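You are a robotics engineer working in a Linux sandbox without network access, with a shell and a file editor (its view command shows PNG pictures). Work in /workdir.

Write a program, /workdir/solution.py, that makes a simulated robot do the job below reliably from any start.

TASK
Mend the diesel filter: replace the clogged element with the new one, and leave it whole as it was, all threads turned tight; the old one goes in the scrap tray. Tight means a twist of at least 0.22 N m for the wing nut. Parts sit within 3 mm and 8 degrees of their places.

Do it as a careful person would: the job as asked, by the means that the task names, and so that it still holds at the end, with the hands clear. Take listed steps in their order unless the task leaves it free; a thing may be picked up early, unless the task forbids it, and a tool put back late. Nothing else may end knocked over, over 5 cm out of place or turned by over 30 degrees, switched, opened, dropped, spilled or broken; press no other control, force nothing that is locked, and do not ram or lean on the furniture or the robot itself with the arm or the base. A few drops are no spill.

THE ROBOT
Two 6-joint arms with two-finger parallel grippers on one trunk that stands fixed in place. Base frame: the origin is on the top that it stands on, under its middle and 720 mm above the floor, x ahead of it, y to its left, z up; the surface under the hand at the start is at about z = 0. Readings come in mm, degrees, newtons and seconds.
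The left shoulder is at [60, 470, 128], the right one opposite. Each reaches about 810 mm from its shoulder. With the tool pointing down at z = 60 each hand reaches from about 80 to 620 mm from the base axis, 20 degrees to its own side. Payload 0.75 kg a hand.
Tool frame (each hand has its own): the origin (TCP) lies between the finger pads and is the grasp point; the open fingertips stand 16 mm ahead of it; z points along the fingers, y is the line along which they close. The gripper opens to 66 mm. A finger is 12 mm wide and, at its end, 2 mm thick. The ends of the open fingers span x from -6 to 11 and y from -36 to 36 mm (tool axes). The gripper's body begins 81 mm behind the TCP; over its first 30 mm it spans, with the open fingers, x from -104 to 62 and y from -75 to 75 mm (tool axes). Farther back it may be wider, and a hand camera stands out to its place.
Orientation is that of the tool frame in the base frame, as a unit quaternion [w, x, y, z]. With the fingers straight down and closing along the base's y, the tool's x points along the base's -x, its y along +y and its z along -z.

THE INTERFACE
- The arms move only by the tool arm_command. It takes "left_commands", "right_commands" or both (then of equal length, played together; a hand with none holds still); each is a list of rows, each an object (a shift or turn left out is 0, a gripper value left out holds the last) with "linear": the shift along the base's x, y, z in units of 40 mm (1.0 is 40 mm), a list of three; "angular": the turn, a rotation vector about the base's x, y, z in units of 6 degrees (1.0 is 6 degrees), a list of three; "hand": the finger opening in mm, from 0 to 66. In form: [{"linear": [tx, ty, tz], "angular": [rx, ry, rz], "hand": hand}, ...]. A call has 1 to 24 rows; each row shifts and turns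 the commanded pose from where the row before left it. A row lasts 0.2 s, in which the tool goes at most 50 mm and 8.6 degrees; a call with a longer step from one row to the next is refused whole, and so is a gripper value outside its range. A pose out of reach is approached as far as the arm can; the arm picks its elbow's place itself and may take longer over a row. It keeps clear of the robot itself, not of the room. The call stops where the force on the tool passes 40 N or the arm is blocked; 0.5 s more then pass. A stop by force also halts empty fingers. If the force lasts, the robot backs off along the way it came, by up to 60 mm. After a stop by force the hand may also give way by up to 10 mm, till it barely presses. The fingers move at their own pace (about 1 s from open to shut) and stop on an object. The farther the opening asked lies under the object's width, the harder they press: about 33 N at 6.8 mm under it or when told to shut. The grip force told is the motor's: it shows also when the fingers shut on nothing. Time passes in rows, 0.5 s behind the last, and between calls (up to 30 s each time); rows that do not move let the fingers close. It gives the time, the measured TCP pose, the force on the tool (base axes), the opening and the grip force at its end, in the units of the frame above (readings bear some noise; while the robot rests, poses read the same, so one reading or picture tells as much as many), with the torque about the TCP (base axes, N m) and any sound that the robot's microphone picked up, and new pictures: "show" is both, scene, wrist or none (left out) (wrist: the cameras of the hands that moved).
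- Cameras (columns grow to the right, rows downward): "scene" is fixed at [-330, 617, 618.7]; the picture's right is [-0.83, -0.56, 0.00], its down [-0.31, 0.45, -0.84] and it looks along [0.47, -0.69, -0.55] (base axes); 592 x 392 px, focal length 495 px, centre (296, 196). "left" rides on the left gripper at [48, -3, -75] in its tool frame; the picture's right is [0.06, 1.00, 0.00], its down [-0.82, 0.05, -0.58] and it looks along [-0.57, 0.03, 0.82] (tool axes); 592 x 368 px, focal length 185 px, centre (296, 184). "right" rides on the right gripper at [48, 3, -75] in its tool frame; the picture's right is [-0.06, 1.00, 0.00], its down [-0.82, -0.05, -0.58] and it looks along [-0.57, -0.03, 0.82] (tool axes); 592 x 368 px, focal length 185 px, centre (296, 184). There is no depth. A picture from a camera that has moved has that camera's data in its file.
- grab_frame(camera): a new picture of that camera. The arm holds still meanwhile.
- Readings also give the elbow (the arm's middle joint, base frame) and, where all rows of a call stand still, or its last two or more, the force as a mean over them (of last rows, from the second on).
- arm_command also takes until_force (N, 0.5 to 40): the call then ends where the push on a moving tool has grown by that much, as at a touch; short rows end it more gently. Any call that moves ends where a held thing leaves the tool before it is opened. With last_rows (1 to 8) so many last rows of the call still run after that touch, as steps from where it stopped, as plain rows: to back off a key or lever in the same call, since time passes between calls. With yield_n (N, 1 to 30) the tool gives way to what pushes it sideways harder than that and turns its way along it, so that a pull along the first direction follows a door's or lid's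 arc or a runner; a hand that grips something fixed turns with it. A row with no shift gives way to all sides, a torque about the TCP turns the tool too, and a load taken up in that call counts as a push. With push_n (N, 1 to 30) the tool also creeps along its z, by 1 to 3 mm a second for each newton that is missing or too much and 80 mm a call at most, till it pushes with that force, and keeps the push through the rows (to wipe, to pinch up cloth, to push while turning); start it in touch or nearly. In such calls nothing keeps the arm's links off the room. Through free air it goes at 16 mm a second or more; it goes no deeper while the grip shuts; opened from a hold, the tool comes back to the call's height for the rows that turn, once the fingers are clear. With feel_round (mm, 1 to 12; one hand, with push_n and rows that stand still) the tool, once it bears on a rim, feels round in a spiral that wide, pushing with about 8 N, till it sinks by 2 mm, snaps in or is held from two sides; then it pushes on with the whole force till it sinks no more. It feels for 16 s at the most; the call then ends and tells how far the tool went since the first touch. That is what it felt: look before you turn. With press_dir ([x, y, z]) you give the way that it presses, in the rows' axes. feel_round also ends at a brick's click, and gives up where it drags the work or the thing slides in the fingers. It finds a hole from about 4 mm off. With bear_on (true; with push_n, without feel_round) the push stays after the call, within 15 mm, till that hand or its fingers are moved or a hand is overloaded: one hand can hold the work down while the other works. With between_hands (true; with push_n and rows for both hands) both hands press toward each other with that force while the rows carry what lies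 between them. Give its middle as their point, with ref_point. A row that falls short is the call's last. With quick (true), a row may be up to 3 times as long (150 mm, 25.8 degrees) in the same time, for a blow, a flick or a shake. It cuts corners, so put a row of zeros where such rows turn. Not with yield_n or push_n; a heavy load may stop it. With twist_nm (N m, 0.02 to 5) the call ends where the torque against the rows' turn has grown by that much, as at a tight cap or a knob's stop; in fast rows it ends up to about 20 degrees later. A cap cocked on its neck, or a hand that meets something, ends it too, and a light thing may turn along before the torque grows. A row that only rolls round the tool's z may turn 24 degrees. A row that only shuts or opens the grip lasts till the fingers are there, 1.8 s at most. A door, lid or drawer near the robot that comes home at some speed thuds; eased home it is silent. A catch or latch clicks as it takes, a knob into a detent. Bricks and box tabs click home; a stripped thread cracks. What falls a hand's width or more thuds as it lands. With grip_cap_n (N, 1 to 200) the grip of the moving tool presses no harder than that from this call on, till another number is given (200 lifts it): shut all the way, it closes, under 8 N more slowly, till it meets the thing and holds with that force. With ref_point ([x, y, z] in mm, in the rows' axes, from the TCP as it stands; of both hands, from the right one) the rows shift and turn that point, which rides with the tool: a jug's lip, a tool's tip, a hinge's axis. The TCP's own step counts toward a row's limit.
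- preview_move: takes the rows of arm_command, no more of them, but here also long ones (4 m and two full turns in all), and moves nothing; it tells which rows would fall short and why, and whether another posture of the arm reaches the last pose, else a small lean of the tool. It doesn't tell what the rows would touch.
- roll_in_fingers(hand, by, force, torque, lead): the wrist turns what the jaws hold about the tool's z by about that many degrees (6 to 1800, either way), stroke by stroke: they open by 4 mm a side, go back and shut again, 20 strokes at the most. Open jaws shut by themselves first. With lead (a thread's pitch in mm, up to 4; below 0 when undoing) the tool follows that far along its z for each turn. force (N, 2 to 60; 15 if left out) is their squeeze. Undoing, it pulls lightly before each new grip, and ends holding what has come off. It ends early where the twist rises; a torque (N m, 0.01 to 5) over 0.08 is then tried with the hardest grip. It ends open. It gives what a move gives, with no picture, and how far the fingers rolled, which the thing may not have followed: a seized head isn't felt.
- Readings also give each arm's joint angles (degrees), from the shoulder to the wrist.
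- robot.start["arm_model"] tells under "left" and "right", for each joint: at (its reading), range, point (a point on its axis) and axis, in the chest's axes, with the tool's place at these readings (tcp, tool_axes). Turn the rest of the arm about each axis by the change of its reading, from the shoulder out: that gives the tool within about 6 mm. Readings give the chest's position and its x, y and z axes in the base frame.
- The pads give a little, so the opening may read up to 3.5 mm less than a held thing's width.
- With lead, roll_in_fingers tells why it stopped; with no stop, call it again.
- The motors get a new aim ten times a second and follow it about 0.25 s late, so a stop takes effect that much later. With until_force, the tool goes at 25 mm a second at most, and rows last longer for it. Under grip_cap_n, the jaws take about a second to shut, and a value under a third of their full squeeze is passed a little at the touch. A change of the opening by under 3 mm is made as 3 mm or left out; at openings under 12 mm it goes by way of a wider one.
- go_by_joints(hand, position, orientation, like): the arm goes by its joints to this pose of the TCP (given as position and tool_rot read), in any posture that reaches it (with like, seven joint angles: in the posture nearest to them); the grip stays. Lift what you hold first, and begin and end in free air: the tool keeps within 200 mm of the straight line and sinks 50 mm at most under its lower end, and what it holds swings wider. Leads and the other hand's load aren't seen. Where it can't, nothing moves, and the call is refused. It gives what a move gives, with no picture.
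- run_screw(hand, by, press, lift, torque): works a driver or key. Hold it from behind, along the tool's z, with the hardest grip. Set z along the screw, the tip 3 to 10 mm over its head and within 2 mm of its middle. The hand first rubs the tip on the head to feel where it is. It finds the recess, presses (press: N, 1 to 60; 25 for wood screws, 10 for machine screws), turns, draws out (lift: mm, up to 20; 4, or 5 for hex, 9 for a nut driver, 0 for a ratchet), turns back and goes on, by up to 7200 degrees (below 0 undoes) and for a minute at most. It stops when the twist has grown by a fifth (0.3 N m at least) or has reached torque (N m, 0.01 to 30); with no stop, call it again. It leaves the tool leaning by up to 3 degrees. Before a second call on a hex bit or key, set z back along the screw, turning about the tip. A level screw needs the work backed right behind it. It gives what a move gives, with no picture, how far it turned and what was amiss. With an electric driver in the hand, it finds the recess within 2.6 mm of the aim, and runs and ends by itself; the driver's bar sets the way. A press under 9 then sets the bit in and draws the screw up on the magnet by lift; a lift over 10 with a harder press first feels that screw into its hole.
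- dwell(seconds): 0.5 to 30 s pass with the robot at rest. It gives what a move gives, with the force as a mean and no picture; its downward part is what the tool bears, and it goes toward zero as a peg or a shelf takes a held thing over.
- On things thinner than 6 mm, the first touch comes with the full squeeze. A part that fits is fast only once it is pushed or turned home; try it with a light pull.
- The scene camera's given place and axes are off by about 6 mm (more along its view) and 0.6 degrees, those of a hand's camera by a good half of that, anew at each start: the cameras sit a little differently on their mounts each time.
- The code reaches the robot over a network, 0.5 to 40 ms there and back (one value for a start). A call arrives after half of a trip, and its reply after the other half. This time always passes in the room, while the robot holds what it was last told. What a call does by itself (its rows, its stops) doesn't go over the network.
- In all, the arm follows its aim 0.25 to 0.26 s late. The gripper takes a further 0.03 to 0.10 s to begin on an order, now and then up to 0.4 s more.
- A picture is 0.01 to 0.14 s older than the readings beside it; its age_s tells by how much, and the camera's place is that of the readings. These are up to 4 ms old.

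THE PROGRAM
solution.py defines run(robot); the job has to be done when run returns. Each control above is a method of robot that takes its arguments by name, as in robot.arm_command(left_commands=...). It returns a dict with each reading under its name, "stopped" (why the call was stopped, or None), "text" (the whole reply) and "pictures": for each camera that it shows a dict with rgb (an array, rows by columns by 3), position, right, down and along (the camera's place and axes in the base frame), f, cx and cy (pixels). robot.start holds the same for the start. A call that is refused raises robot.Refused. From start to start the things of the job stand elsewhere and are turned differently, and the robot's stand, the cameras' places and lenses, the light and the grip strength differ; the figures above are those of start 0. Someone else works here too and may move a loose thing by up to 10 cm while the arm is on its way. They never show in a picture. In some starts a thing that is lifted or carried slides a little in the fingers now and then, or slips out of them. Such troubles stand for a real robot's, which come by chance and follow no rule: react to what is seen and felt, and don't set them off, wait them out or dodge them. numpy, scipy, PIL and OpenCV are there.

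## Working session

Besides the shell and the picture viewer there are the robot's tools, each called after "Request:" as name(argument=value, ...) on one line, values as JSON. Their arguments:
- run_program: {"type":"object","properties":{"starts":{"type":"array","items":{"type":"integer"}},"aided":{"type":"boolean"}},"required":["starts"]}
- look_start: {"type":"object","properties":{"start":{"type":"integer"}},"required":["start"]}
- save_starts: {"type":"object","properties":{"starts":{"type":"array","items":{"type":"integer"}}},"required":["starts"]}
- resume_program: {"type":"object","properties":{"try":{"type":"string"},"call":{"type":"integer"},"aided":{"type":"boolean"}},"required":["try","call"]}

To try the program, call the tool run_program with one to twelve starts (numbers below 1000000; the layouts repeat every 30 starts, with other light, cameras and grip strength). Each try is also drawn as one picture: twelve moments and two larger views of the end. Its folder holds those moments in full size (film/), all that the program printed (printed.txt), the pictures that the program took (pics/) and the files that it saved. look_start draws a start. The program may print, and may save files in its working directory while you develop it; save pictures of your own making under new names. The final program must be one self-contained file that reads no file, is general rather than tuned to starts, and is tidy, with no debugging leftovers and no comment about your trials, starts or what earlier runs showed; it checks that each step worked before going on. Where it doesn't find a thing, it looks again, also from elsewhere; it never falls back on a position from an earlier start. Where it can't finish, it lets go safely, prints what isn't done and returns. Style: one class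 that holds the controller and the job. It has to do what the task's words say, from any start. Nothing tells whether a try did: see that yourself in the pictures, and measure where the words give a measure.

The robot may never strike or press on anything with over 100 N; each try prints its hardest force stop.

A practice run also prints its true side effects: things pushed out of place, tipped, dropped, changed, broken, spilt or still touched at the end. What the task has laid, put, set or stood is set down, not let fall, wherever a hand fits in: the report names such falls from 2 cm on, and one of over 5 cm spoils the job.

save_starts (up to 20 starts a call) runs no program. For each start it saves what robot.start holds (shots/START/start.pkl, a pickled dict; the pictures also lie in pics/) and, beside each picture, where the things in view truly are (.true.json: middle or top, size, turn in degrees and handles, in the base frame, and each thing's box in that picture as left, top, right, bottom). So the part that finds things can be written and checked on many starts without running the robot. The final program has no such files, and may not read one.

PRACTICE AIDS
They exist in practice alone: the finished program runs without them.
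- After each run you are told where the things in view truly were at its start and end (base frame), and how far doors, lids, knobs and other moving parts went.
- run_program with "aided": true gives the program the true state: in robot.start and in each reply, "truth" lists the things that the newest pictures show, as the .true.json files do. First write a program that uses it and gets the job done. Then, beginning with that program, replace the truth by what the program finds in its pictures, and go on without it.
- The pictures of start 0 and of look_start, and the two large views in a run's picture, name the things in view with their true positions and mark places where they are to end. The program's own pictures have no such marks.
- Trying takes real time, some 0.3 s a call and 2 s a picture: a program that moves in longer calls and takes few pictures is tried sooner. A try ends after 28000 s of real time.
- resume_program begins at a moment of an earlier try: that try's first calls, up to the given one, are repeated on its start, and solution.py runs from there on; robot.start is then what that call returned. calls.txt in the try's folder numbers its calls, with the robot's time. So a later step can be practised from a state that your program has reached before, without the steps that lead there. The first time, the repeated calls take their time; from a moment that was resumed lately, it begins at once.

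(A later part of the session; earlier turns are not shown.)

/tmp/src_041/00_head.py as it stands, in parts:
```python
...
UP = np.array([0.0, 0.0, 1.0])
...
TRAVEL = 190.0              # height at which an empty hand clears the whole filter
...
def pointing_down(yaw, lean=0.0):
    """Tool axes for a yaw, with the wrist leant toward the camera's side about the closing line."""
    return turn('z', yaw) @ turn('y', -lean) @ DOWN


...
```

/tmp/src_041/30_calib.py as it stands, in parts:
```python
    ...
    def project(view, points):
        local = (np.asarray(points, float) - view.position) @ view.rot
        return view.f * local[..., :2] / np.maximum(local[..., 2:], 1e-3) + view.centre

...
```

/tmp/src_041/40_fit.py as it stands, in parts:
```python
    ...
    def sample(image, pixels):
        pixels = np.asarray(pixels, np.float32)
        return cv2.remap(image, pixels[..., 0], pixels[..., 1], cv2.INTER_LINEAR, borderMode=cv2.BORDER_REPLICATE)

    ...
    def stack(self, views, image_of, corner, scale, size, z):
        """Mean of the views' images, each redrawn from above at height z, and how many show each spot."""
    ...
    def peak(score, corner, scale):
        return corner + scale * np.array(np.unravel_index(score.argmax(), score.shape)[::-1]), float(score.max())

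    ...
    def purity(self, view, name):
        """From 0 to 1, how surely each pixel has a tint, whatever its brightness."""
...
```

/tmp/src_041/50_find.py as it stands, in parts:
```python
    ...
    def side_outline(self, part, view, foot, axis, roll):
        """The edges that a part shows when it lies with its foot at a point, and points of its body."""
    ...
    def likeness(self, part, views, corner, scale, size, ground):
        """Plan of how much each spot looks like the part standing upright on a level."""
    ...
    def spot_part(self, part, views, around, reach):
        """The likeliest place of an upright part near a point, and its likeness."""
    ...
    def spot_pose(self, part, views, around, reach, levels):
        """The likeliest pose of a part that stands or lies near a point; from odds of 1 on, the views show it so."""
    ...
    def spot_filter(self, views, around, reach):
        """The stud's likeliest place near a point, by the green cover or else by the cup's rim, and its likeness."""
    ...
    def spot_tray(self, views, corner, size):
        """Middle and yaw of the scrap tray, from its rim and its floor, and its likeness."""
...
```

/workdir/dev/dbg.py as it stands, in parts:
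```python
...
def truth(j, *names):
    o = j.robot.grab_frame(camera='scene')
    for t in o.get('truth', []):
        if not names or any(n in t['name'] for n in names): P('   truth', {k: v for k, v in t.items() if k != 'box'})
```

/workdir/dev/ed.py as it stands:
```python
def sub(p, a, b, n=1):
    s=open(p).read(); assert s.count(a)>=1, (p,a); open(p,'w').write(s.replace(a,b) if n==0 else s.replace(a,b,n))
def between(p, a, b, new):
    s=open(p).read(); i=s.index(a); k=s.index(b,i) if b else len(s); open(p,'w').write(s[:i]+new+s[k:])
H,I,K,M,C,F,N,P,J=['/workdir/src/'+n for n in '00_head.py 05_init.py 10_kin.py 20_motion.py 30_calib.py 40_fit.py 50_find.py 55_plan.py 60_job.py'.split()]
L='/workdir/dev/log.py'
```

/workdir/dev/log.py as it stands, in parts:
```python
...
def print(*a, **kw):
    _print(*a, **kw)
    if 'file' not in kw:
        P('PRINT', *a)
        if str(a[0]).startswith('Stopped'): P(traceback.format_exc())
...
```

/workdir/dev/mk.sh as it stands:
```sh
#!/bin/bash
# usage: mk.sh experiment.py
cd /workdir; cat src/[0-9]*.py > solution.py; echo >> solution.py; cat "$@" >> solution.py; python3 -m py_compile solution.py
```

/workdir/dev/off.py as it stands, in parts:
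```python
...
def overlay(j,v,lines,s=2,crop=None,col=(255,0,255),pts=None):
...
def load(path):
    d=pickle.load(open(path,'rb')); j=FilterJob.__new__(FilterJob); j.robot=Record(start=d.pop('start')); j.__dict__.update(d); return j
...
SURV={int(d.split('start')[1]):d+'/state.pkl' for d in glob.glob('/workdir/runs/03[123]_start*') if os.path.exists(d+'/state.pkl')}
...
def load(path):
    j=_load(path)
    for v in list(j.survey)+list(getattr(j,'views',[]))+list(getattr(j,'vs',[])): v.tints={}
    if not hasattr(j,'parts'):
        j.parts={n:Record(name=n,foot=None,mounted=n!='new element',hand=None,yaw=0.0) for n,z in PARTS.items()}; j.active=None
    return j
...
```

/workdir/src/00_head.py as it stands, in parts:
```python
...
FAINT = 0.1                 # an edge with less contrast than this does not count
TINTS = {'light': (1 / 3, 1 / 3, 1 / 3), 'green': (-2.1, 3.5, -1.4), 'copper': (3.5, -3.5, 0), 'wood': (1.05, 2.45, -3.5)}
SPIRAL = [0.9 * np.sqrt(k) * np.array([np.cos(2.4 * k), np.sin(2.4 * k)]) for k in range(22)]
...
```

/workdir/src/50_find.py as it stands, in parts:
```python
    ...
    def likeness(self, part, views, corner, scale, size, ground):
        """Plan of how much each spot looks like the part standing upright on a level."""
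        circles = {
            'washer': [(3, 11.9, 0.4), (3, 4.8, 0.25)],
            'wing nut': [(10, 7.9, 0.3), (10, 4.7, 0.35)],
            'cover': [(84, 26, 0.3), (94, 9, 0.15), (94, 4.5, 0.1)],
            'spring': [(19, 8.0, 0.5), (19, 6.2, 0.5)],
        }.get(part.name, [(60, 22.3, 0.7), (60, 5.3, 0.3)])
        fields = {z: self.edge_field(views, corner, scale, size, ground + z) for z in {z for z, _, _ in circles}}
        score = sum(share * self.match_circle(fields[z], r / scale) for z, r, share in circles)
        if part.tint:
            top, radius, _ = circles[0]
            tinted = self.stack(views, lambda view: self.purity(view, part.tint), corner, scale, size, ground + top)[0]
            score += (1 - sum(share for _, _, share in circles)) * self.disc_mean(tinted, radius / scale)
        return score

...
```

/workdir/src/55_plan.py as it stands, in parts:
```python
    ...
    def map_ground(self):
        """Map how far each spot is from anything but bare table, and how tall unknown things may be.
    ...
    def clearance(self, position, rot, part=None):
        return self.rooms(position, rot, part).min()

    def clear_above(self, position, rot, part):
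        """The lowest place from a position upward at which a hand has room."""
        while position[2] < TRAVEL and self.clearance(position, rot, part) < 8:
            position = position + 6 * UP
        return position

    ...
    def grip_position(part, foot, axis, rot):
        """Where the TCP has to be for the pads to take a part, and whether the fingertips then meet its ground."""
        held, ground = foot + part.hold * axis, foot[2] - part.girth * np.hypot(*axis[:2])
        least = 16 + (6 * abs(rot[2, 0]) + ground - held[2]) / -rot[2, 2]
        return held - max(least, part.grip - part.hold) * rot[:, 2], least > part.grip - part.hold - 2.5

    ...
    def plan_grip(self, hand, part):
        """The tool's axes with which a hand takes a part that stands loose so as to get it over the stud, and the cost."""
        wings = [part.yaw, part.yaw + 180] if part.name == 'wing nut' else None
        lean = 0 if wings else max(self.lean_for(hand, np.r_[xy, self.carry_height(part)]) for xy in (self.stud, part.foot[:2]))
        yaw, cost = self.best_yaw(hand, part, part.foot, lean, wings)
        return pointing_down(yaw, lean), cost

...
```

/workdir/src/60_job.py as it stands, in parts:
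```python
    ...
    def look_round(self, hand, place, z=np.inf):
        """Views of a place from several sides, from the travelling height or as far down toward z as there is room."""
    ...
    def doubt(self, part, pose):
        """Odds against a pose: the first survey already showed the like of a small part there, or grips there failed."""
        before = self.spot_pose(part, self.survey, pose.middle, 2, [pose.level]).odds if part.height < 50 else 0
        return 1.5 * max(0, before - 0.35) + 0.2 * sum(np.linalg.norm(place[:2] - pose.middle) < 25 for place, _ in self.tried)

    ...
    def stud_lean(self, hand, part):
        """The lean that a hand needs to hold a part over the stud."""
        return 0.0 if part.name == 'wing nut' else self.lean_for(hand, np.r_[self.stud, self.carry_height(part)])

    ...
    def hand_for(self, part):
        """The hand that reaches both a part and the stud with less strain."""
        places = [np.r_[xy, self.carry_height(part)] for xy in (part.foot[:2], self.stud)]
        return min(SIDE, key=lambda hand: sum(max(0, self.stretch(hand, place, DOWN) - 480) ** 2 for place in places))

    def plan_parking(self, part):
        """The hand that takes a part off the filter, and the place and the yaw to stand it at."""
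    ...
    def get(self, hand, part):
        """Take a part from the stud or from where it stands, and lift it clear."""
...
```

```bash
cd /workdir; cat > /tmp/e.py <<'E'
exec(open('/workdir/dev/ed.py').read())
between(P,'''        while position[2] < TRAVEL and self.clearance''','''
    def eased(''','''        places = position + np.arange(0, 120, 6)[:, None] * UP
        return max(places, key=lambda place: min(8, round(self.clearance(place, rot, part))))
''')
E
python3 /tmp/e.py; sed -n 406,410p runs/041_start102/out.txt | cut -c1-60; sed -n 455,459p runs/041_start102/out.txt | cut -c1-60; sed -n 400,404p runs/041_start102/out.txt | cut -c1-250;sed -n 358,361p runs/041_start102/out.txt | cut -c1-250
cat > /tmp/a.py <<'E'
exec(open('/workdir/dev/off.py').read())
j=load('/workdir/runs/041_start102/state.pkl'); j.tried=[]
part=j.parts['spring']
idx=[i for i,v in enumerate(j.views) if v.stack and v.stack[-1].startswith('look_round(left, [153.7')]
V=[j.views[i] for i in idx]; print(idx)
p=j.spot_pose(part,V,np.array([153.7,214]),14,[4]); print(p, j.doubt(part,p))
for v in V:
    c,b=j.side_outline(part,v,p.foot,p.axis,0)
    pts=np.concatenate([k[0] for k in c[:7]])
    print(j.sample(j.purity(v,'copper'),j.project(v,pts)[None]).mean(), j.sample(j.purity(v,'copper'),j.project(v,b)[None]).mean())
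ims=[overlay(j,v,[],4,(p.foot,40)) for v in V]
cv2.imwrite('/tmp/m.png',np.hstack(ims)[...,::-1])
# cover following
cov=j.parts['cover']
for i,v in enumerate(j.views):
    t=v.truth.get('filter cover')
    if v.feet['cover'][1] or (v.load and v.load[0]=='cover') or i>100: continue
    cov.foot=v.feet['cover'][0]; t0=time.time()
    f,l=j.spot_part(cov,[v],cov.foot,110); v.tints={}
    print(i,cov.foot.round(),f.round(),'%.2f'%l,t and np.round(t['centre']),'%.2f'%(time.time()-t0), v.tcp.round())
E
python3 /tmp/a.py
```

```text
    > look_round (left, [153.7  214.15], 64) [call 621, 907 
      view 72 call 628 tcp [147.42 215.17  71.19] | head [15
      view 73 call 634 tcp [158.63 206.63  94.72] | head [15
      view 74 call 640 tcp [159.17 219.35  93.83] | head [15
    pose 1.71 [152.5 211.8] L0 axis [0.41 0.91 0.  ]
    > look_round (left, [153.84 213.48], 64) [call 662, 982 
      view 78 call 668 tcp [146.71 211.7   69.79] | head [15
      view 79 call 674 tcp [157.08 205.07  95.43] | head [15
      view 80 call 680 tcp [161.44 217.77  96.71] | head [15
    pose 2.00 [152.6 212.3] L0 axis [0.41 0.91 0.  ]
    > look_round (left, [-41.   275.85], 73) [call 603, 850 s]
      view 69 call 609 tcp [-48.58 281.62  82.39] | head [153, -33, 72] y112 t0; new [153, -33, 70] y-49 t0; spring [124, 182, 14] y67 t0; cover [23, 244, 47] y131 t0; washer [22, -246, 2] y117 t0; nut [33, -161, 11] y-40 t0; clo [184, 187, 34] y135 
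      view 70 call 615 tcp [-46.1  269.48  86.07] | head [153, -33, 72] y112 t0; new [153, -33, 70] y-49 t0; spring [124, 182, 14] y67 t0; cover [23, 244, 47] y131 t0; washer [22, -246, 2] y117 t0; nut [33, -161, 11] y-40 t0; clo [184, 187, 34] y135 
      view 71 call 621 tcp [-32.92 274.91  80.08] | head [153, -33, 72] y112 t0; new [153, -33, 70] y-49 t0; spring [124, 182, 14] y67 t0; cover [24, 244, 47] y130 t0; washer [22, -246, 2] y117 t0; nut [33, -161, 11] y-40 t0; clo [184, 187, 34] y135 
    pose 0.41 [-39.6 277.3] L13 axis [0. 0. 1.]
    > look_round (left, [130.3  179.15]) [call 587, 830 s]
      view 66 call 593 tcp [122.55 180.41 190.03] | head [153, -33, 72] y112 t0; new [153, -33, 70] y-49 t0; spring [124, 182, 14] y67 t0; cover [23, 244, 47] y131 t0; washer [22, -246, 2] y117 t0; nut [33, -161, 11] y-40 t0; clo [184, 187, 34] y135 
      view 67 call 598 tcp [132.68 170.65 189.97] | head [153, -33, 72] y112 t0; new [153, -33, 70] y-49 t0; spring [124, 182, 14] y67 t0; cover [23, 244, 47] y131 t0; washer [22, -246, 2] y117 t0; nut [33, -161, 11] y-40 t0; clo [184, 187, 34] y135 
      view 68 call 603 tcp [136.72 184.02 189.13] | head [153, -33, 72] y112 t0; new [153, -33, 70] y-49 t0; spring [124, 182, 14] y67 t0; cover [23, 244, 47] y131 t0; washer [22, -246, 2] y117 t0; nut [33, -161, 11] y-40 t0; clo [184, 187, 34] y135 
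[72, 73, 74]
namespace(middle=array([152.5, 212.8]), level=4, odds=np.float64(1.5251611402470084), foot=array([148.64, 204.12,  12.  ]), axis=array([0.41, 0.91, 0.  ])) 0.050666619275585634
0.5184545 0.7663148
0.7417812 0.8243725
0.7092296 0.76061755
41 [ 54. 192.   0.] [ 54. 191.   0.] 0.84 [ 58. 188.  47.] 0.03 [ 54. 192. 149.]
42 [ 54. 191.   0.] [155. 233.   0.] 0.00 [ 58. 188.  47.] 0.03 [148. -27. 190.]
43 [ 54. 191.   0.] [ 92. 224.   0.] 0.50 [ 58. 188.  47.] 0.02 [217. 331. 190.]
44 [ 54. 191.   0.] [ 71. 207.   0.] 0.44 [ 58. 188.  47.] 0.03 [231. 332. 190.]
45 [ 54. 191.   0.] [ 94. 292.   0.] 0.05 [ 58. 188.  47.] 0.03 [227. 343. 191.]
46 [ 54. 191.   0.] [143. 200.   0.] 0.40 [ 58. 188.  47.] 0.02 [249. 214.  81.]
47 [ 54. 191.   0.] [147. 147.   0.] 0.08 [ 58. 188.  47.] 0.03 [263. 211. 116.]
48 [ 54. 191.   0.] [158. 225.   0.] 0.08 [ 58. 188.  47.] 0.03 [261. 223.  94.]
49 [ 54. 191.   0.] [ 54. 191.   0.] 0.87 [ 58. 188.  47.] 0.02 [ 90. 340. 177.]
50 [ 54. 191.   0.] [ 54. 190.   0.] 0.79 [ 58. 188.  47.] 0.02 [ 75. 348. 154.]
51 [ 54. 191.   0.] [131. 266.   0.] 0.11 [ 58. 188.  47.] 0.03 [103. 342. 154.]
52 [ 54. 191.   0.] [ 19. 247.   0.] 0.64 [ 23. 244.  47.] 0.03 [122. 184.  81.]
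53 [ 54. 191.   0.] [124. 107.   0.] 0.13 [ 23. 244.  47.] 0.03 [134. 176.  95.]
54 [ 54. 191.   0.] [ 77. 217.   0.] 0.26 [ 23. 244.  47.] 0.03 [136. 185.  81.]
55 [ 54. 191.   0.] [ 77. 284.   0.] 0.00 [ 23. 244.  47.] 0.03 [151. -26. 188.]
56 [ 54. 191.   0.] [155. 235.   0.] 0.00 [ 23. 244.  47.] 0.03 [151. -28. 190.]
57 [ 54. 191.   0.] [-88.  49.   0.] 0.00 [ 23. 244.  47.] 0.03 [150. -29. 190.]
58 [ 54. 191.   0.] [154. 201.   0.] 0.14 [ 23. 244.  47.] 0.03 [187. 188. 216.]
59 [ 54. 191.   0.] [138. 124.   0.] 0.15 [ 23. 244.  47.] 0.03 [187. 188. 218.]
60 [ 54. 191.   0.] [154. 196.   0.] 0.13 [ 23. 244.  47.] 0.03 [189. 188. 119.]
61 [ 54. 191.   0.] [152. 183.   0.] 0.15 [ 23. 244.  47.] 0.03 [188. 186. 189.]
62 [ 54. 191.   0.] [-88.  49.   0.] 0.00 [ 23. 244.  47.] 0.02 [ 133. -276.  124.]
63 [ 54. 191.   0.] [145. 252.   0.] 0.10 [ 23. 244.  47.] 0.02 [149. -29. 216.]
64 [ 54. 191.   0.] [108. 187.   0.] 0.17 [ 23. 244.  47.] 0.02 [151. -28. 191.]
65 [ 54. 191.   0.] [ 95. 173.   0.] 0.10 [ 23. 244.  47.] 0.02 [129. 176.  78.]
66 [ 54. 191.   0.] [ 18. 249.   0.] 0.79 [ 23. 244.  47.] 0.02 [123. 180. 190.]
67 [ 54. 191.   0.] [127. 126.   0.] 0.15 [ 23. 244.  47.] 0.02 [133. 171. 190.]
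68 [ 54. 191.   0.] [ 19. 249.   0.] 0.74 [ 23. 244.  47.] 0.02 [137. 184. 189.]
69 [ 54. 191.   0.] [  1. 259.   0.] 0.18 [ 23. 244.  47.] 0.03 [-49. 282.  82.]
70 [ 54. 191.   0.] [ 11. 259.   0.] 0.35 [ 23. 244.  47.] 0.02 [-46. 269.  86.]
71 [ 54. 191.   0.] [ 21. 247.   0.] 0.79 [ 24. 244.  47.] 0.02 [-33. 275.  80.]
72 [ 54. 191.   0.] [ 63. 245.   0.] 0.47 [ 24. 244.  47.] 0.02 [147. 215.  71.]
73 [ 54. 191.   0.] [151. 240.   0.] 0.13 [ 24. 244.  47.] 0.02 [159. 207.  95.]
74 [ 54. 191.   0.] [ 81. 238.   0.] 0.15 [ 24. 244.  47.] 0.02 [159. 219.  94.]
75 [ 54. 191.   0.] [ 19. 249.   0.] 0.73 [ 24. 244.  47.] 0.03 [141. 204. 190.]
76 [ 54. 191.   0.] [136. 194.   0.] 0.15 [ 24. 244.  47.] 0.03 [152. 195. 190.]
77 [ 54. 191.   0.] [ 35. 249.   0.] 0.37 [ 24. 244.  47.] 0.03 [156. 209. 190.]
78 [ 54. 191.   0.] [ 64. 245.   0.] 0.44 [ 24. 244.  47.] 0.02 [147. 212.  70.]
79 [ 54. 191.   0.] [159. 214.   0.] 0.15 [ 24. 244.  47.] 0.03 [157. 205.  95.]
80 [ 54. 191.   0.] [ 84. 238.   0.] 0.15 [ 24. 244.  47.] 0.03 [161. 218.  97.]
81 [ 54. 191.   0.] [ 19. 249.   0.] 0.73 [ 24. 244.  47.] 0.02 [140. 204. 189.]
82 [ 54. 191.   0.] [134. 197.   0.] 0.15 [ 24. 244.  47.] 0.03 [151. 195. 190.]
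83 [ 54. 191.   0.] [ 21. 249.   0.] 0.38 [ 24. 244.  47.] 0.02 [154. 208. 191.]
84 [ 54. 191.   0.] [ 29. 242.   0.] 0.49 [ 24. 244.  47.] 0.02 [108. 194.  70.]
85 [ 54. 191.   0.] [119. 149.   0.] 0.14 [ 24. 244.  47.] 0.03 [117. 183. 118.]
86 [ 54. 191.   0.] [ 71. 218.   0.] 0.25 [ 24. 244.  47.] 0.03 [123. 195.  73.]
87 [ 54. 191.   0.] [ 71. 198.   0.] 0.14 [ 24. 244.  47.] 0.02 [117. 189.  79.]
88 [ 54. 191.   0.] [ 19. 249.   0.] 0.84 [ 24. 244.  47.] 0.02 [107. 191. 190.]
89 [ 54. 191.   0.] [ 38. 233.   0.] 0.22 [ 24. 244.  47.] 0.03 [118. 182. 190.]
90 [ 54. 191.   0.] [ 21. 249.   0.] 0.76 [ 24. 244.  47.] 0.03 [123. 195. 190.]
91 [ 54. 191.   0.] [  4. 256.   0.] 0.16 [ 24. 244.  47.] 0.03 [-46. 281.  71.]
92 [ 54. 191.   0.] [ 21. 249.   0.] 0.37 [ 24. 244.  47.] 0.03 [-50. 266.  77.]
93 [ 54. 191.   0.] [ 24. 247.   0.] 0.75 [ 27. 244.  47.] 0.03 [-32. 274.  70.]
94 [ 54. 191.   0.] [ 31. 242.   0.] 0.47 [ 27. 244.  47.] 0.03 [111. 189.  70.]
95 [ 54. 191.   0.] [109. 144.   0.] 0.13 [ 27. 244.  47.] 0.02 [118. 181. 117.]
96 [ 54. 191.   0.] [ 75. 214.   0.] 0.23 [ 27. 244.  47.] 0.03 [125. 194.  69.]
97 [ 54. 191.   0.] [ 22. 247.   0.] 0.84 [ 27. 244.  47.] 0.02 [108. 190. 190.]
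98 [ 54. 191.   0.] [ 40. 236.   0.] 0.20 [ 27. 244.  47.] 0.02 [118. 181. 190.]
99 [ 54. 191.   0.] [ 22. 247.   0.] 0.79 [ 27. 244.  47.] 0.02 [123. 193. 189.]
100 [ 54. 191.   0.] [  3. 256.   0.] 0.16 [ 27. 244.  47.] 0.03 [-43. 281.  73.]
```

```bash
cd /workdir; cat > /tmp/e.py <<'E'
exec(open('/workdir/dev/ed.py').read())
sub(H,"TINTS = {'light': (1 / 3, 1 / 3, 1 / 3), 'green': (-2.1, 3.5, -1.4), 'copper': (3.5, -3.5, 0), 'wood': (1.05, 2.45, -3.5)}",
"TINTS = {'light': (1 / 3, 1 / 3, 1 / 3), 'green': (-2.1, 3.5, -1.4), 'copper': (3.5, -3.5, 0), 'wood': (1.05, 2.45, -3.5),\n         'red': (1.4, -2.1, 0)}")
sub(N,'''                    if part.tint:
                        tinted = self.sample(self.purity(view, part.tint), self.project(view, body + shifts[:, None]))
                        score = 0.65 * score + 0.35 * seen * tinted.mean(1)
''','''                    pixels = self.project(view, body + shifts[:, None])
                    if part.tint:
                        score = 0.65 * score + 0.35 * seen * self.sample(self.purity(view, part.tint), pixels).mean(1)
                    elif part.name == 'spring':     # red lettering is as ribbed as its coils
                        score -= seen * self.sample(self.purity(view, 'red'), pixels).mean(1)
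''')
E
python3 /tmp/e.py
cat > /tmp/a.py <<'E'
exec(open('/workdir/dev/off.py').read())
j=load('/workdir/runs/041_start102/state.pkl'); j.tried=[]
part=j.parts['spring']
for idx in ([72,73,74],[78,79,80]):
  V=[j.views[i] for i in idx]
  p=j.spot_pose(part,V,np.array([153.7,214]),14,[4]); print(p)
p=j.spot_pose(part,j.views[66:69],np.array([153.7,214]),24,[4]); print(p)
j=load('/workdir/runs/041_start90/state.pkl'); j.tried=[]
part=j.parts['spring']
for idx in ([76,78,79,80],[77,78,79,80],[97,78,79,80]):
  print(j.spot_part(part,[j.views[i] for i in idx],np.r_[158.7,61,100],4))
del j
for s,path in sorted(SURV.items()):
    j=load(path); j.tried=[]; j.active=None
    for p in j.parts.values(): p.mounted=p.name!='new element'; p.fell=False
    corner,size=np.array([-80.0,-420.0]),(450,840)
    j.stud=j.spot_filter(j.survey,np.array([190,0]),160)[0]; j.tray=j.spot_tray(j.survey,corner,size)[0]
    spot,_=j.peak(j.likeness(j.parts['new element'],j.survey,corner,1.5,(300,560),9),corner,1.5)
    for p in j.parts.values(): p.foot=np.r_[j.stud,p.seat] if p.mounted else np.r_[spot,9]
    j.map_ground(); out=[]
    for n in ('wing nut','washer','cover','spring'):
        p=j.parts[n]; h,f,y=j.plan_parking(p); j.active=h; p.foot=f; p.mounted=False
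        rot=pointing_down(y,j.stud_lean(h,p)); pos=j.grip_position(p,f,UP,rot)[0]
        out.append('%s %s c%.0f'%(h[0],f[:2].round().astype(int),j.clearance(pos,rot,p)))
    for n in ('new element','spring','cover','washer','wing nut'):
        p=j.parts[n]; h=j.hand_for(p)
        if n=='wing nut': continue
        rot,c=j.plan_grip(h,p); hv=np.r_[p.foot[:2],p.foot[2]+p.height+22]
        out.append('%s %.0f +%.0f +%.0f'%(n[:3],c,j.clear_above(hv,rot,p)[2]-hv[2],j.clear_above(p.foot+(p.height+55)*UP,rot,p)[2]-p.foot[2]-p.height-55))
        p.mounted=True; p.foot=np.r_[j.stud,p.seat]
    print(s,' | '.join(out),flush=True)
E
python3 /tmp/a.py
```

```text
namespace(odds=0.8269665922437396, foot=array([152.3, 212.6,   4. ]), axis=array([0., 0., 1.]), middle=array([152.3, 212.6]), level=4)
namespace(odds=0.8140536717006139, foot=array([146. , 199.3,   4. ]), axis=array([0., 0., 1.]), middle=array([146. , 199.3]), level=4)
namespace(middle=array([164.1, 237.4]), level=4, odds=np.float64(1.0846572252373352), foot=array([159.35, 229.17,  12.  ]), axis=array([0.5 , 0.87, 0.  ]))
(array([159.4,  59.6, 100. ]), 0.4045732021331787)
(array([159.4,  59.6, 100. ]), 0.42389819025993347)
(array([159.4,  59.6, 100. ]), 0.42885586619377136)
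0 l [236 216] c40 | l [236 312] c39 | l [344 360] c40 | l [ 56 144] c20 | new 100 +0 +0 | spr 101 +0 +0 | cov 14 +0 +0 | was 10 +0 +0
1 r [ 248 -216] c40 | r [ 236 -312] c40 | r [  80 -120] c31 | r [ 260 -372] c25 | new 117 +0 +0 | spr 72 +0 +0 | cov 36 +0 +0 | was 6 +0 +0
2 r [ 224 -192] c40 | r [ 224 -288] c40 | r [ 284 -108] c40 | r [ 284 -240] c31 | new 100 +0 +0 | spr 52 +0 +0 | cov 2 +0 +0 | was 0 +0 +0
3 l [200 204] c40 | r [ 236 -108] c40 | r [ 236 -228] c40 | l [200 288] c30 | new 100 +0 +0 | spr 44 +0 +0 | cov 2 +0 +0 | was 18 +0 +0
4 l [296 276] c39 | l [380 324] c40 | r [ 272 -132] c40 | l [296 372] c40 | new 101 +0 +0 | spr 9 +0 +0 | cov 0 +0 +0 | was 16 +0 +0
5 l [236 168] c40 | l [248 264] c40 | l [308 360] c40 | r [ 236 -216] c40 | new 101 +0 +0 | spr 9 +0 +0 | cov 9 +0 +0 | was 4 +0 +0
6 l [ 80 120] c25 | l [212  96] c17 | r [  32 -144] c29 | r [ 224 -132] c6 | new 109 +0 +0 | spr 181 +0 +0 | cov 80 +0 +0 | was 115 +0 +0
7 r [ 224 -156] c40 | l [ 92 132] c31 | l [212 180] c39 | r [ 272 -240] c40 | new 100 +0 +0 | spr 4 +0 +0 | cov 22 +0 +0 | was 59 +0 +0
8 l [212 156] c36 | l [236 252] c40 | l [ 44 144] c35 | r [ 248 -204] c40 | new 100 +0 +0 | spr 9 +0 +0 | cov 30 +0 +0 | was 16 +0 +0
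9 r [ 260 -348] c39 | r [  80 -156] c20 | l [296 144] c40 | r [ 236 -156] c12 | new 100 +0 +0 | spr 145 +0 +0 | cov 2 +0 +0 | was 130 +0 +0
10 r [ 248 -204] c40 | r [ 224 -300] c40 | r [ 344 -312] c40 | r [ 164 -168] c30 | new 108 +0 +0 | spr 51 +0 +0 | cov 7 +0 +0 | was 0 +0 +0
12 r [  68 -144] c19 | l [ 44 168] c32 | l [224 336] c40 | l [92 96] c13 | new 100 +0 +0 | spr 166 +0 +0 | cov 16 +0 +0 | was 80 +0 +0
13 r [  32 -156] c33 | l [ 68 156] c28 | l [224 324] c38 | l [ 68 240] c20 | new 100 +0 +0 | spr 99 +0 +0 | cov 11 +0 +0 | was 75 +0 +0
14 r [ 260 -144] c40 | r [ 104 -120] c35 | r [ 260 -276] c40 | l [284 144] c40 | new 100 +0 +0 | spr 2 +0 +0 | cov 0 +0 +0 | was 40 +0 +0
15 l [296 168] c40 | l [248 252] c40 | l [368 276] c40 | r [ 272 -144] c40 | new 102 +0 +0 | spr 18 +0 +0 | cov 0 +0 +0 | was 4 +0 +0
16 l [212 168] c40 | l [212 264] c40 | r [ 188 -156] c40 | l [272 324] c40 | new 107 +0 +0 | spr 2 +0 +0 | cov 0 +0 +0 | was 4 +0 +0
17 l [248 156] c40 | l [248 252] c39 | r [ 260 -120] c40 | l [248 336] c40 | new 101 +0 +0 | spr 11 +0 +0 | cov 2 +0 +0 | was 23 +0 +0
18 r [  92 -120] c31 | r [ 188 -156] c20 | l [224 324] c40 | r [  20 -144] c16 | new 100 +0 +0 | spr 151 +0 +0 | cov 5 +0 +0 | was 106 +0 +0
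19 l [200 144] c15 | l [ 44 132] c15 | l [224 288] c21 | r [ 176 -312] c39 | new 110 +0 +0 | spr 24 +0 +0 | cov 99 +0 +0 | was 216 +0 +0
20 r [ 248 -180] c40 | l [248 132] c40 | r [ 260 -360] c40 | l [248 216] c40 | new 100 +0 +0 | spr 2 +0 +0 | cov 0 +0 +0 | was 2 +0 +0
21 l [260 168] c40 | l [332 228] c40 | r [ 260 -168] c40 | l [248 336] c40 | new 100 +0 +0 | spr 0 +0 +0 | cov 0 +0 +0 | was 9 +0 +0
22 r [ 236 -192] c40 | r [ 236 -288] c40 | l [296 156] c40 | r [116 -96] c29 | new 100 +0 +0 | spr 64 +0 +0 | cov 2 +0 +0 | was 0 +0 +0
23 l [188 192] c40 | l [212 288] c40 | r [ 212 -144] c40 | l [284 252] c39 | new 100 +0 +0 | spr 16 +0 +0 | cov 0 +0 +0 | was 4 +0 +0
24 l [188 132] c24 | l [ 56 144] c24 | r [ 224 -132] c17 | r [ 212 -336] c14 | new 104 +0 +0 | spr 138 +0 +0 | cov 111 +0 +0 | was 140 +0 +0
25 r [  56 -144] c18 | r [ 236 -180] c3 | l [200 120] c40 | r [ 236 -384] c3 | new 105 +0 +0 | spr 239 +0 +0 | cov 2 +0 +0 | was 249 +0 +0
26 r [ 236 -216] c40 | r [ 104 -108] c29 | r [ 296 -324] c40 | r [ 164 -156] c31 | new 100 +0 +0 | spr 66 +0 +0 | cov 3 +0 +0 | was 45 +0 +0
27 l [212 120] c22 | l [212 300] c28 | r [ 236 -300] c31 | r [  68 -108] c17 | new 104 +0 +0 | spr 158 +0 +0 | cov 66 +0 +0 | was 71 +0 +0
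28 r [ 224 -192] c40 | r [ 140 -156] c32 | r [ 332 -264] c40 | r [ 152 -252] c40 | new 100 +0 +0 | spr 9 +0 +0 | cov 0 +0 +0 | was 42 +0 +0
29 l [212 156] c6 | l [ 68 144] c15 | r [ 224 -168] c18 | r [ 212 -336] c13 | new 100 +0 +0 | spr 137 +0 +0 | cov 111 +0 +0 | was 192 +0 +0
```

```bash
cd /workdir; dev/mk.sh dev/log.py
```

```text
(no output)
```

Request:
run_program(starts=[29,56,72,10,46,64,25,19], aided=true)

```text
start 29: the program ran to its end; ended at 1035 s after 856 calls; force stops 0; side effects: none; picture: runs/042_start29/film.png
truly, at the start (base frame, mm): filter head middle [135.0, 33.0, 72.0], turned 99.0 degrees; new element middle [123.0, -259.0, 39.0], turned -158.0 degrees; filter cover middle [135.0, 33.0, 87.0], turned 99.0 degrees; wing nut middle [135.0, 33.0, 147.0], turned 99.0 degrees; scrap tray middle [136.0, 253.0, 18.0], turned 61.0 degrees
truly, at the end (base frame, mm): filter head middle [135.0, 33.0, 72.0], turned 99.0 degrees; filter cover middle [134.0, 33.0, 87.0], turned 102.0 degrees; copper washer middle [135.0, 33.0, 135.0], turned 116.0 degrees; wing nut middle [135.0, 33.0, 147.0], turned -177.0 degrees; clogged element middle [137.0, 253.0, 34.0], turned 123.0 degrees; scrap top [136.0, 253.0, 4.0], turned 61.0 degrees; scrap tray middle [136.0, 253.0, 18.0], turned 61.0 degrees; filter board middle [105.0, -200.0, 11.0], turned 92.0 degrees
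Trying again: the spring is not on its seat.
The filter is mended and the old element is in the scrap tray.

start 56: the program ran to its end; ended at 899 s after 771 calls; force stops 0; side effects: none; picture: runs/042_start56/film.png
truly, at the start (base frame, mm): filter head middle [239.0, -35.0, 72.0], turned -81.0 degrees; new element middle [177.0, 244.0, 39.0], turned 76.0 degrees; filter cover middle [239.0, -35.0, 87.0], turned -81.0 degrees; wing nut middle [239.0, -35.0, 147.0], turned -81.0 degrees; scrap top [51.0, -249.0, 4.0], turned -109.0 degrees; thick short bolt middle [502.0, 419.0, 11.0], turned 67.0 degrees; big nut middle [519.0, 471.0, 9.0], turned -70.0 degrees; thin short bolt middle [528.0, 455.0, 9.0], turned 105.0 degrees; ball stud middle [594.0, 462.0, 16.0], turned to -0.0 degrees (shut 0.0, open 22.0); bolt nut middle [611.0, 520.0, 12.0], turned -94.0 degrees; ball joint middle [630.0, 447.0, 14.0], turned 122.0 degrees; long bright bolt middle [638.0, 494.0, 13.0], turned 86.0 degrees; leaflet middle [458.0, -79.0, 133.0], turned -93.0 degrees; longer dark bolt middle [649.0, 517.0, 13.0], turned -94.0 degrees; longest bolt middle [665.0, 538.0, 12.0], turned 85.0 degrees; bolt nut middle [653.0, 574.0, 12.0], turned -97.0 degrees
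truly, at the end (base frame, mm): filter head middle [238.0, -36.0, 72.0], turned -81.0 degrees; new element middle [237.0, -37.0, 70.0], turned 69.0 degrees; filter spring middle [237.0, -36.0, 110.0], turned -76.0 degrees; filter cover middle [237.0, -36.0, 87.0], turned -80.0 degrees; copper washer middle [238.0, -36.0, 135.0], turned -89.0 degrees; wing nut middle [238.0, -36.0, 147.0], turned 23.0 degrees; clogged element middle [48.0, -247.0, 34.0], turned 6.0 degrees; scrap top [51.0, -249.0, 4.0], turned -109.0 degrees; filter board middle [117.0, 230.0, 11.0], turned -90.0 degrees; scrap tray middle [51.0, -249.0, 18.0], turned -109.0 degrees; leaflet middle [458.0, -79.0, 133.0], turned -93.0 degrees; thick short bolt middle [502.0, 419.0, 11.0], turned 67.0 degrees; thin short bolt middle [528.0, 455.0, 9.0], turned 105.0 degrees
truly, parts that move: ball stud turns from 0 (shut) to 22 (open) degrees: -0 at the start, -0 to -0 on the way, -0 at the end
The filter is mended and the old element is in the scrap tray.

start 72: the program ran to its end; ended at 1744 s after 1156 calls; force stops 0; side effects: none; picture: runs/042_start72/film.png
truly, at the start (base frame, mm): filter head middle [153.0, -33.0, 72.0], turned 112.0 degrees; new element middle [133.0, -282.0, 39.0], turned -57.0 degrees; filter cover middle [153.0, -33.0, 87.0], turned 112.0 degrees; wing nut middle [153.0, -33.0, 147.0], turned 112.0 degrees; scrap top [191.0, 182.0, 4.0], turned 66.0 degrees; scrap tray middle [191.0, 182.0, 18.0], turned 66.0 degrees; filter board middle [179.0, -266.0, 11.0], turned 95.0 degrees
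truly, at the end (base frame, mm): filter head middle [153.0, -34.0, 72.0], turned 112.0 degrees; filter cover middle [153.0, -34.0, 87.0], turned 112.0 degrees; copper washer middle [203.0, -173.0, 8.0], turned 179.0 degrees; wing nut middle [57.0, -148.0, 11.0], turned -105.0 degrees; clogged element middle [193.0, 179.0, 34.0], turned 140.0 degrees; filter board middle [179.0, -266.0, 11.0], turned 95.0 degrees; scrap tray middle [191.0, 182.0, 18.0], turned 66.0 degrees
truly, parts that move: ball stud turns from 0 (shut) to 22 (open) degrees: -0 at the start, -0 to -0 on the way, -0 at the end
Trying again: the washer has left the fingers.
Trying again: the washer does not stand where it should.
Trying again: the washer does not stand where it should.
Trying again: the washer does not stand where it should.
Trying again: the washer does not stand where it should.
Trying again: the washer does not stand where it should.
Trying again: the washer does not stand where it should.
Trying again: the washer does not stand where it should.
Trying again: the washer does not stand where it should.
Trying again: the washer does not stand where it should.
Trying again: the washer does not stand where it should.
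Trying again: the washer does not stand where it should.
Trying again: the washer does not stand where it should.
Trying again: the washer does not stand where it should.
Stopped: the washer could not be handled. Not done: put on the washer; screw the wing nut tight.

start 10: the program ran to its end; ended at 974 s after 848 calls; force stops 0; side effects: none; picture: runs/042_start10/film.png
truly, at the start (base frame, mm): filter head middle [231.0, -34.0, 72.0], turned -106.0 degrees; new element middle [76.0, 189.0, 39.0], turned 159.0 degrees; filter cover middle [231.0, -34.0, 87.0], turned -106.0 degrees; copper washer middle [231.0, -34.0, 135.0], turned -106.0 degrees; wing nut middle [231.0, -34.0, 147.0], turned -106.0 degrees; scrap top [53.0, -192.0, 4.0], turned -81.0 degrees; leaflet middle [471.0, -47.0, 133.0], turned -94.0 degrees; filter board middle [112.0, 179.0, 11.0], turned -91.0 degrees; scrap tray middle [53.0, -192.0, 18.0], turned -81.0 degrees
truly, at the end (base frame, mm): filter head middle [230.0, -36.0, 72.0], turned -106.0 degrees; new element middle [231.0, -35.0, 70.0], turned 175.0 degrees; filter cover middle [231.0, -36.0, 87.0], turned -103.0 degrees; copper washer middle [230.0, -36.0, 135.0], turned -136.0 degrees; wing nut middle [230.0, -36.0, 147.0], turned 25.0 degrees; clogged element middle [55.0, -189.0, 34.0], turned -143.0 degrees; scrap top [53.0, -192.0, 4.0], turned -81.0 degrees; filter board middle [112.0, 179.0, 11.0], turned -91.0 degrees; scrap tray middle [53.0, -192.0, 18.0], turned -81.0 degrees; thick short bolt middle [502.0, 419.0, 11.0], turned 67.0 degrees; leaflet middle [471.0, -47.0, 133.0], turned -94.0 degrees; thin short bolt middle [528.0, 455.0, 9.0], turned 105.0 degrees
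The filter is mended and the old element is in the scrap tray.

start 46: the program ran to its end; ended at 1724 s after 1100 calls; force stops 0; side effects: none; picture: runs/042_start46/film.png
truly, at the start (base frame, mm): filter head middle [129.0, 14.0, 72.0], turned -101.0 degrees; new element middle [92.0, 222.0, 39.0], turned -74.0 degrees; filter cover middle [129.0, 14.0, 87.0], turned -101.0 degrees; copper washer middle [129.0, 14.0, 135.0], turned -101.0 degrees; wing nut middle [129.0, 14.0, 147.0], turned -101.0 degrees; scrap top [45.0, -200.0, 4.0], turned -83.0 degrees; leaflet middle [374.0, -16.0, 133.0], turned -96.0 degrees; scrap tray middle [45.0, -200.0, 18.0], turned -83.0 degrees; filter board middle [28.0, 265.0, 11.0], turned -72.0 degrees
truly, at the end (base frame, mm): filter head middle [129.0, 16.0, 72.0], turned -101.0 degrees; filter cover middle [129.0, 16.0, 87.0], turned -105.0 degrees; copper washer middle [213.0, 254.0, 2.0], turned -108.0 degrees; wing nut middle [201.0, 157.0, 11.0], turned 146.0 degrees; clogged element middle [45.0, -197.0, 34.0], turned -117.0 degrees; scrap top [45.0, -200.0, 4.0], turned -83.0 degrees; filter board middle [28.0, 265.0, 11.0], turned -72.0 degrees; scrap tray middle [45.0, -200.0, 18.0], turned -83.0 degrees; thick short bolt middle [452.0, 469.0, 11.0], turned 67.0 degrees; thin short bolt middle [478.0, 505.0, 9.0], turned 105.0 degrees; leaflet middle [374.0, -16.0, 133.0], turned -96.0 degrees; big nut middle [469.0, 521.0, 9.0], turned -70.0 degrees
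truly, parts that move: ball stud turns from 0 (shut) to 22 (open) degrees: -0 at the start, -0 to -0 on the way, -0 at the end
Trying again: the cover does not stand where it should.
Trying again: the cover is not on its seat.
Stopped: the cover does not show. Not done: put on the cover; put on the washer; screw the wing nut tight.

start 64: the program ran to its end; ended at 900 s after 752 calls; force stops 0; side effects: none; picture: runs/042_start64/film.png
truly, at the start (base frame, mm): filter head middle [175.0, 33.0, 72.0], turned -106.0 degrees; new element middle [119.0, 301.0, 39.0], turned -39.0 degrees; filter cover middle [175.0, 33.0, 87.0], turned -106.0 degrees; copper washer middle [175.0, 33.0, 135.0], turned -106.0 degrees; wing nut middle [175.0, 33.0, 147.0], turned -106.0 degrees; scrap top [146.0, -172.0, 4.0], turned -62.0 degrees; leaflet middle [453.0, -1.0, 133.0], turned -81.0 degrees; scrap tray middle [146.0, -172.0, 18.0], turned -62.0 degrees; filter board middle [163.0, 244.0, 11.0], turned -83.0 degrees
truly, at the end (base frame, mm): filter head middle [175.0, 33.0, 72.0], turned -106.0 degrees; filter cover middle [175.0, 33.0, 87.0], turned -107.0 degrees; copper washer middle [175.0, 33.0, 135.0], turned -99.0 degrees; wing nut middle [175.0, 33.0, 147.0], turned 2.0 degrees; clogged element middle [146.0, -171.0, 34.0], turned -139.0 degrees; scrap top [146.0, -172.0, 4.0], turned -62.0 degrees; filter board middle [163.0, 244.0, 11.0], turned -83.0 degrees; scrap tray middle [146.0, -172.0, 18.0], turned -62.0 degrees; thick short bolt middle [502.0, 469.0, 11.0], turned 67.0 degrees; thin short bolt middle [528.0, 505.0, 9.0], turned 105.0 degrees; leaflet middle [453.0, -1.0, 133.0], turned -81.0 degrees
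truly, parts that move: ball stud turns from 0 (shut) to 22 (open) degrees: -0 at the start, -0 to -0 on the way, -0 at the end
The filter is mended and the old element is in the scrap tray.

start 25: the program did not end by itself; ended at 785 s after 643 calls; force stops 0; side effects: none; picture: runs/042_start25/film.png
truly, at the start (base frame, mm): filter head middle [167.0, -54.0, 72.0], turned 95.0 degrees; new element middle [138.0, -226.0, 39.0], turned 24.0 degrees; filter cover middle [167.0, -54.0, 87.0], turned 95.0 degrees; copper washer middle [167.0, -54.0, 135.0], turned 95.0 degrees; wing nut middle [167.0, -54.0, 147.0], turned 95.0 degrees; scrap top [117.0, 226.0, 4.0], turned 58.0 degrees; filter board middle [137.0, -286.0, 11.0], turned 84.0 degrees; scrap tray middle [117.0, 226.0, 18.0], turned 58.0 degrees
truly, at the end (base frame, mm): filter head middle [167.0, -55.0, 72.0], turned 95.0 degrees; filter cover middle [166.0, -55.0, 87.0], turned 95.0 degrees; wing nut middle [20.0, -152.0, 11.0], turned -128.0 degrees; clogged element middle [116.0, 225.0, 34.0], turned 129.0 degrees; scrap top [117.0, 226.0, 4.0], turned 58.0 degrees; filter board middle [137.0, -286.0, 11.0], turned 84.0 degrees; scrap tray middle [117.0, 226.0, 18.0], turned 58.0 degrees; leaflet middle [-219.0, -41.0, 133.0], turned 101.0 degrees
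Trying again: the washer has left the fingers.

start 19: the program ran to its end; ended at 1017 s after 809 calls; force stops 0; side effects: none; picture: runs/042_start19/film.png
truly, at the start (base frame, mm): filter head middle [138.0, 31.0, 72.0], turned 93.0 degrees; new element middle [75.0, -175.0, 39.0], turned 9.0 degrees; filter cover middle [138.0, 31.0, 87.0], turned 93.0 degrees; wing nut middle [138.0, 31.0, 147.0], turned 93.0 degrees; scrap top [118.0, 240.0, 4.0], turned 105.0 degrees; scrap tray middle [118.0, 240.0, 18.0], turned 105.0 degrees
truly, at the end (base frame, mm): filter head middle [138.0, 32.0, 72.0], turned 93.0 degrees; filter cover middle [137.0, 32.0, 87.0], turned 87.0 degrees; copper washer middle [138.0, 32.0, 135.0], turned 75.0 degrees; wing nut middle [138.0, 32.0, 147.0], turned -176.0 degrees; clogged element middle [118.0, 239.0, 34.0], turned 174.0 degrees; scrap top [118.0, 240.0, 4.0], turned 105.0 degrees; scrap tray middle [118.0, 240.0, 18.0], turned 105.0 degrees; filter board middle [126.0, -173.0, 11.0], turned 85.0 degrees
truly, parts that move: ball stud turns from 0 (shut) to 22 (open) degrees: -0 at the start, -0 to -0 on the way, -0 at the end
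Trying again: the cover has left the fingers.
The filter is mended and the old element is in the scrap tray.
```

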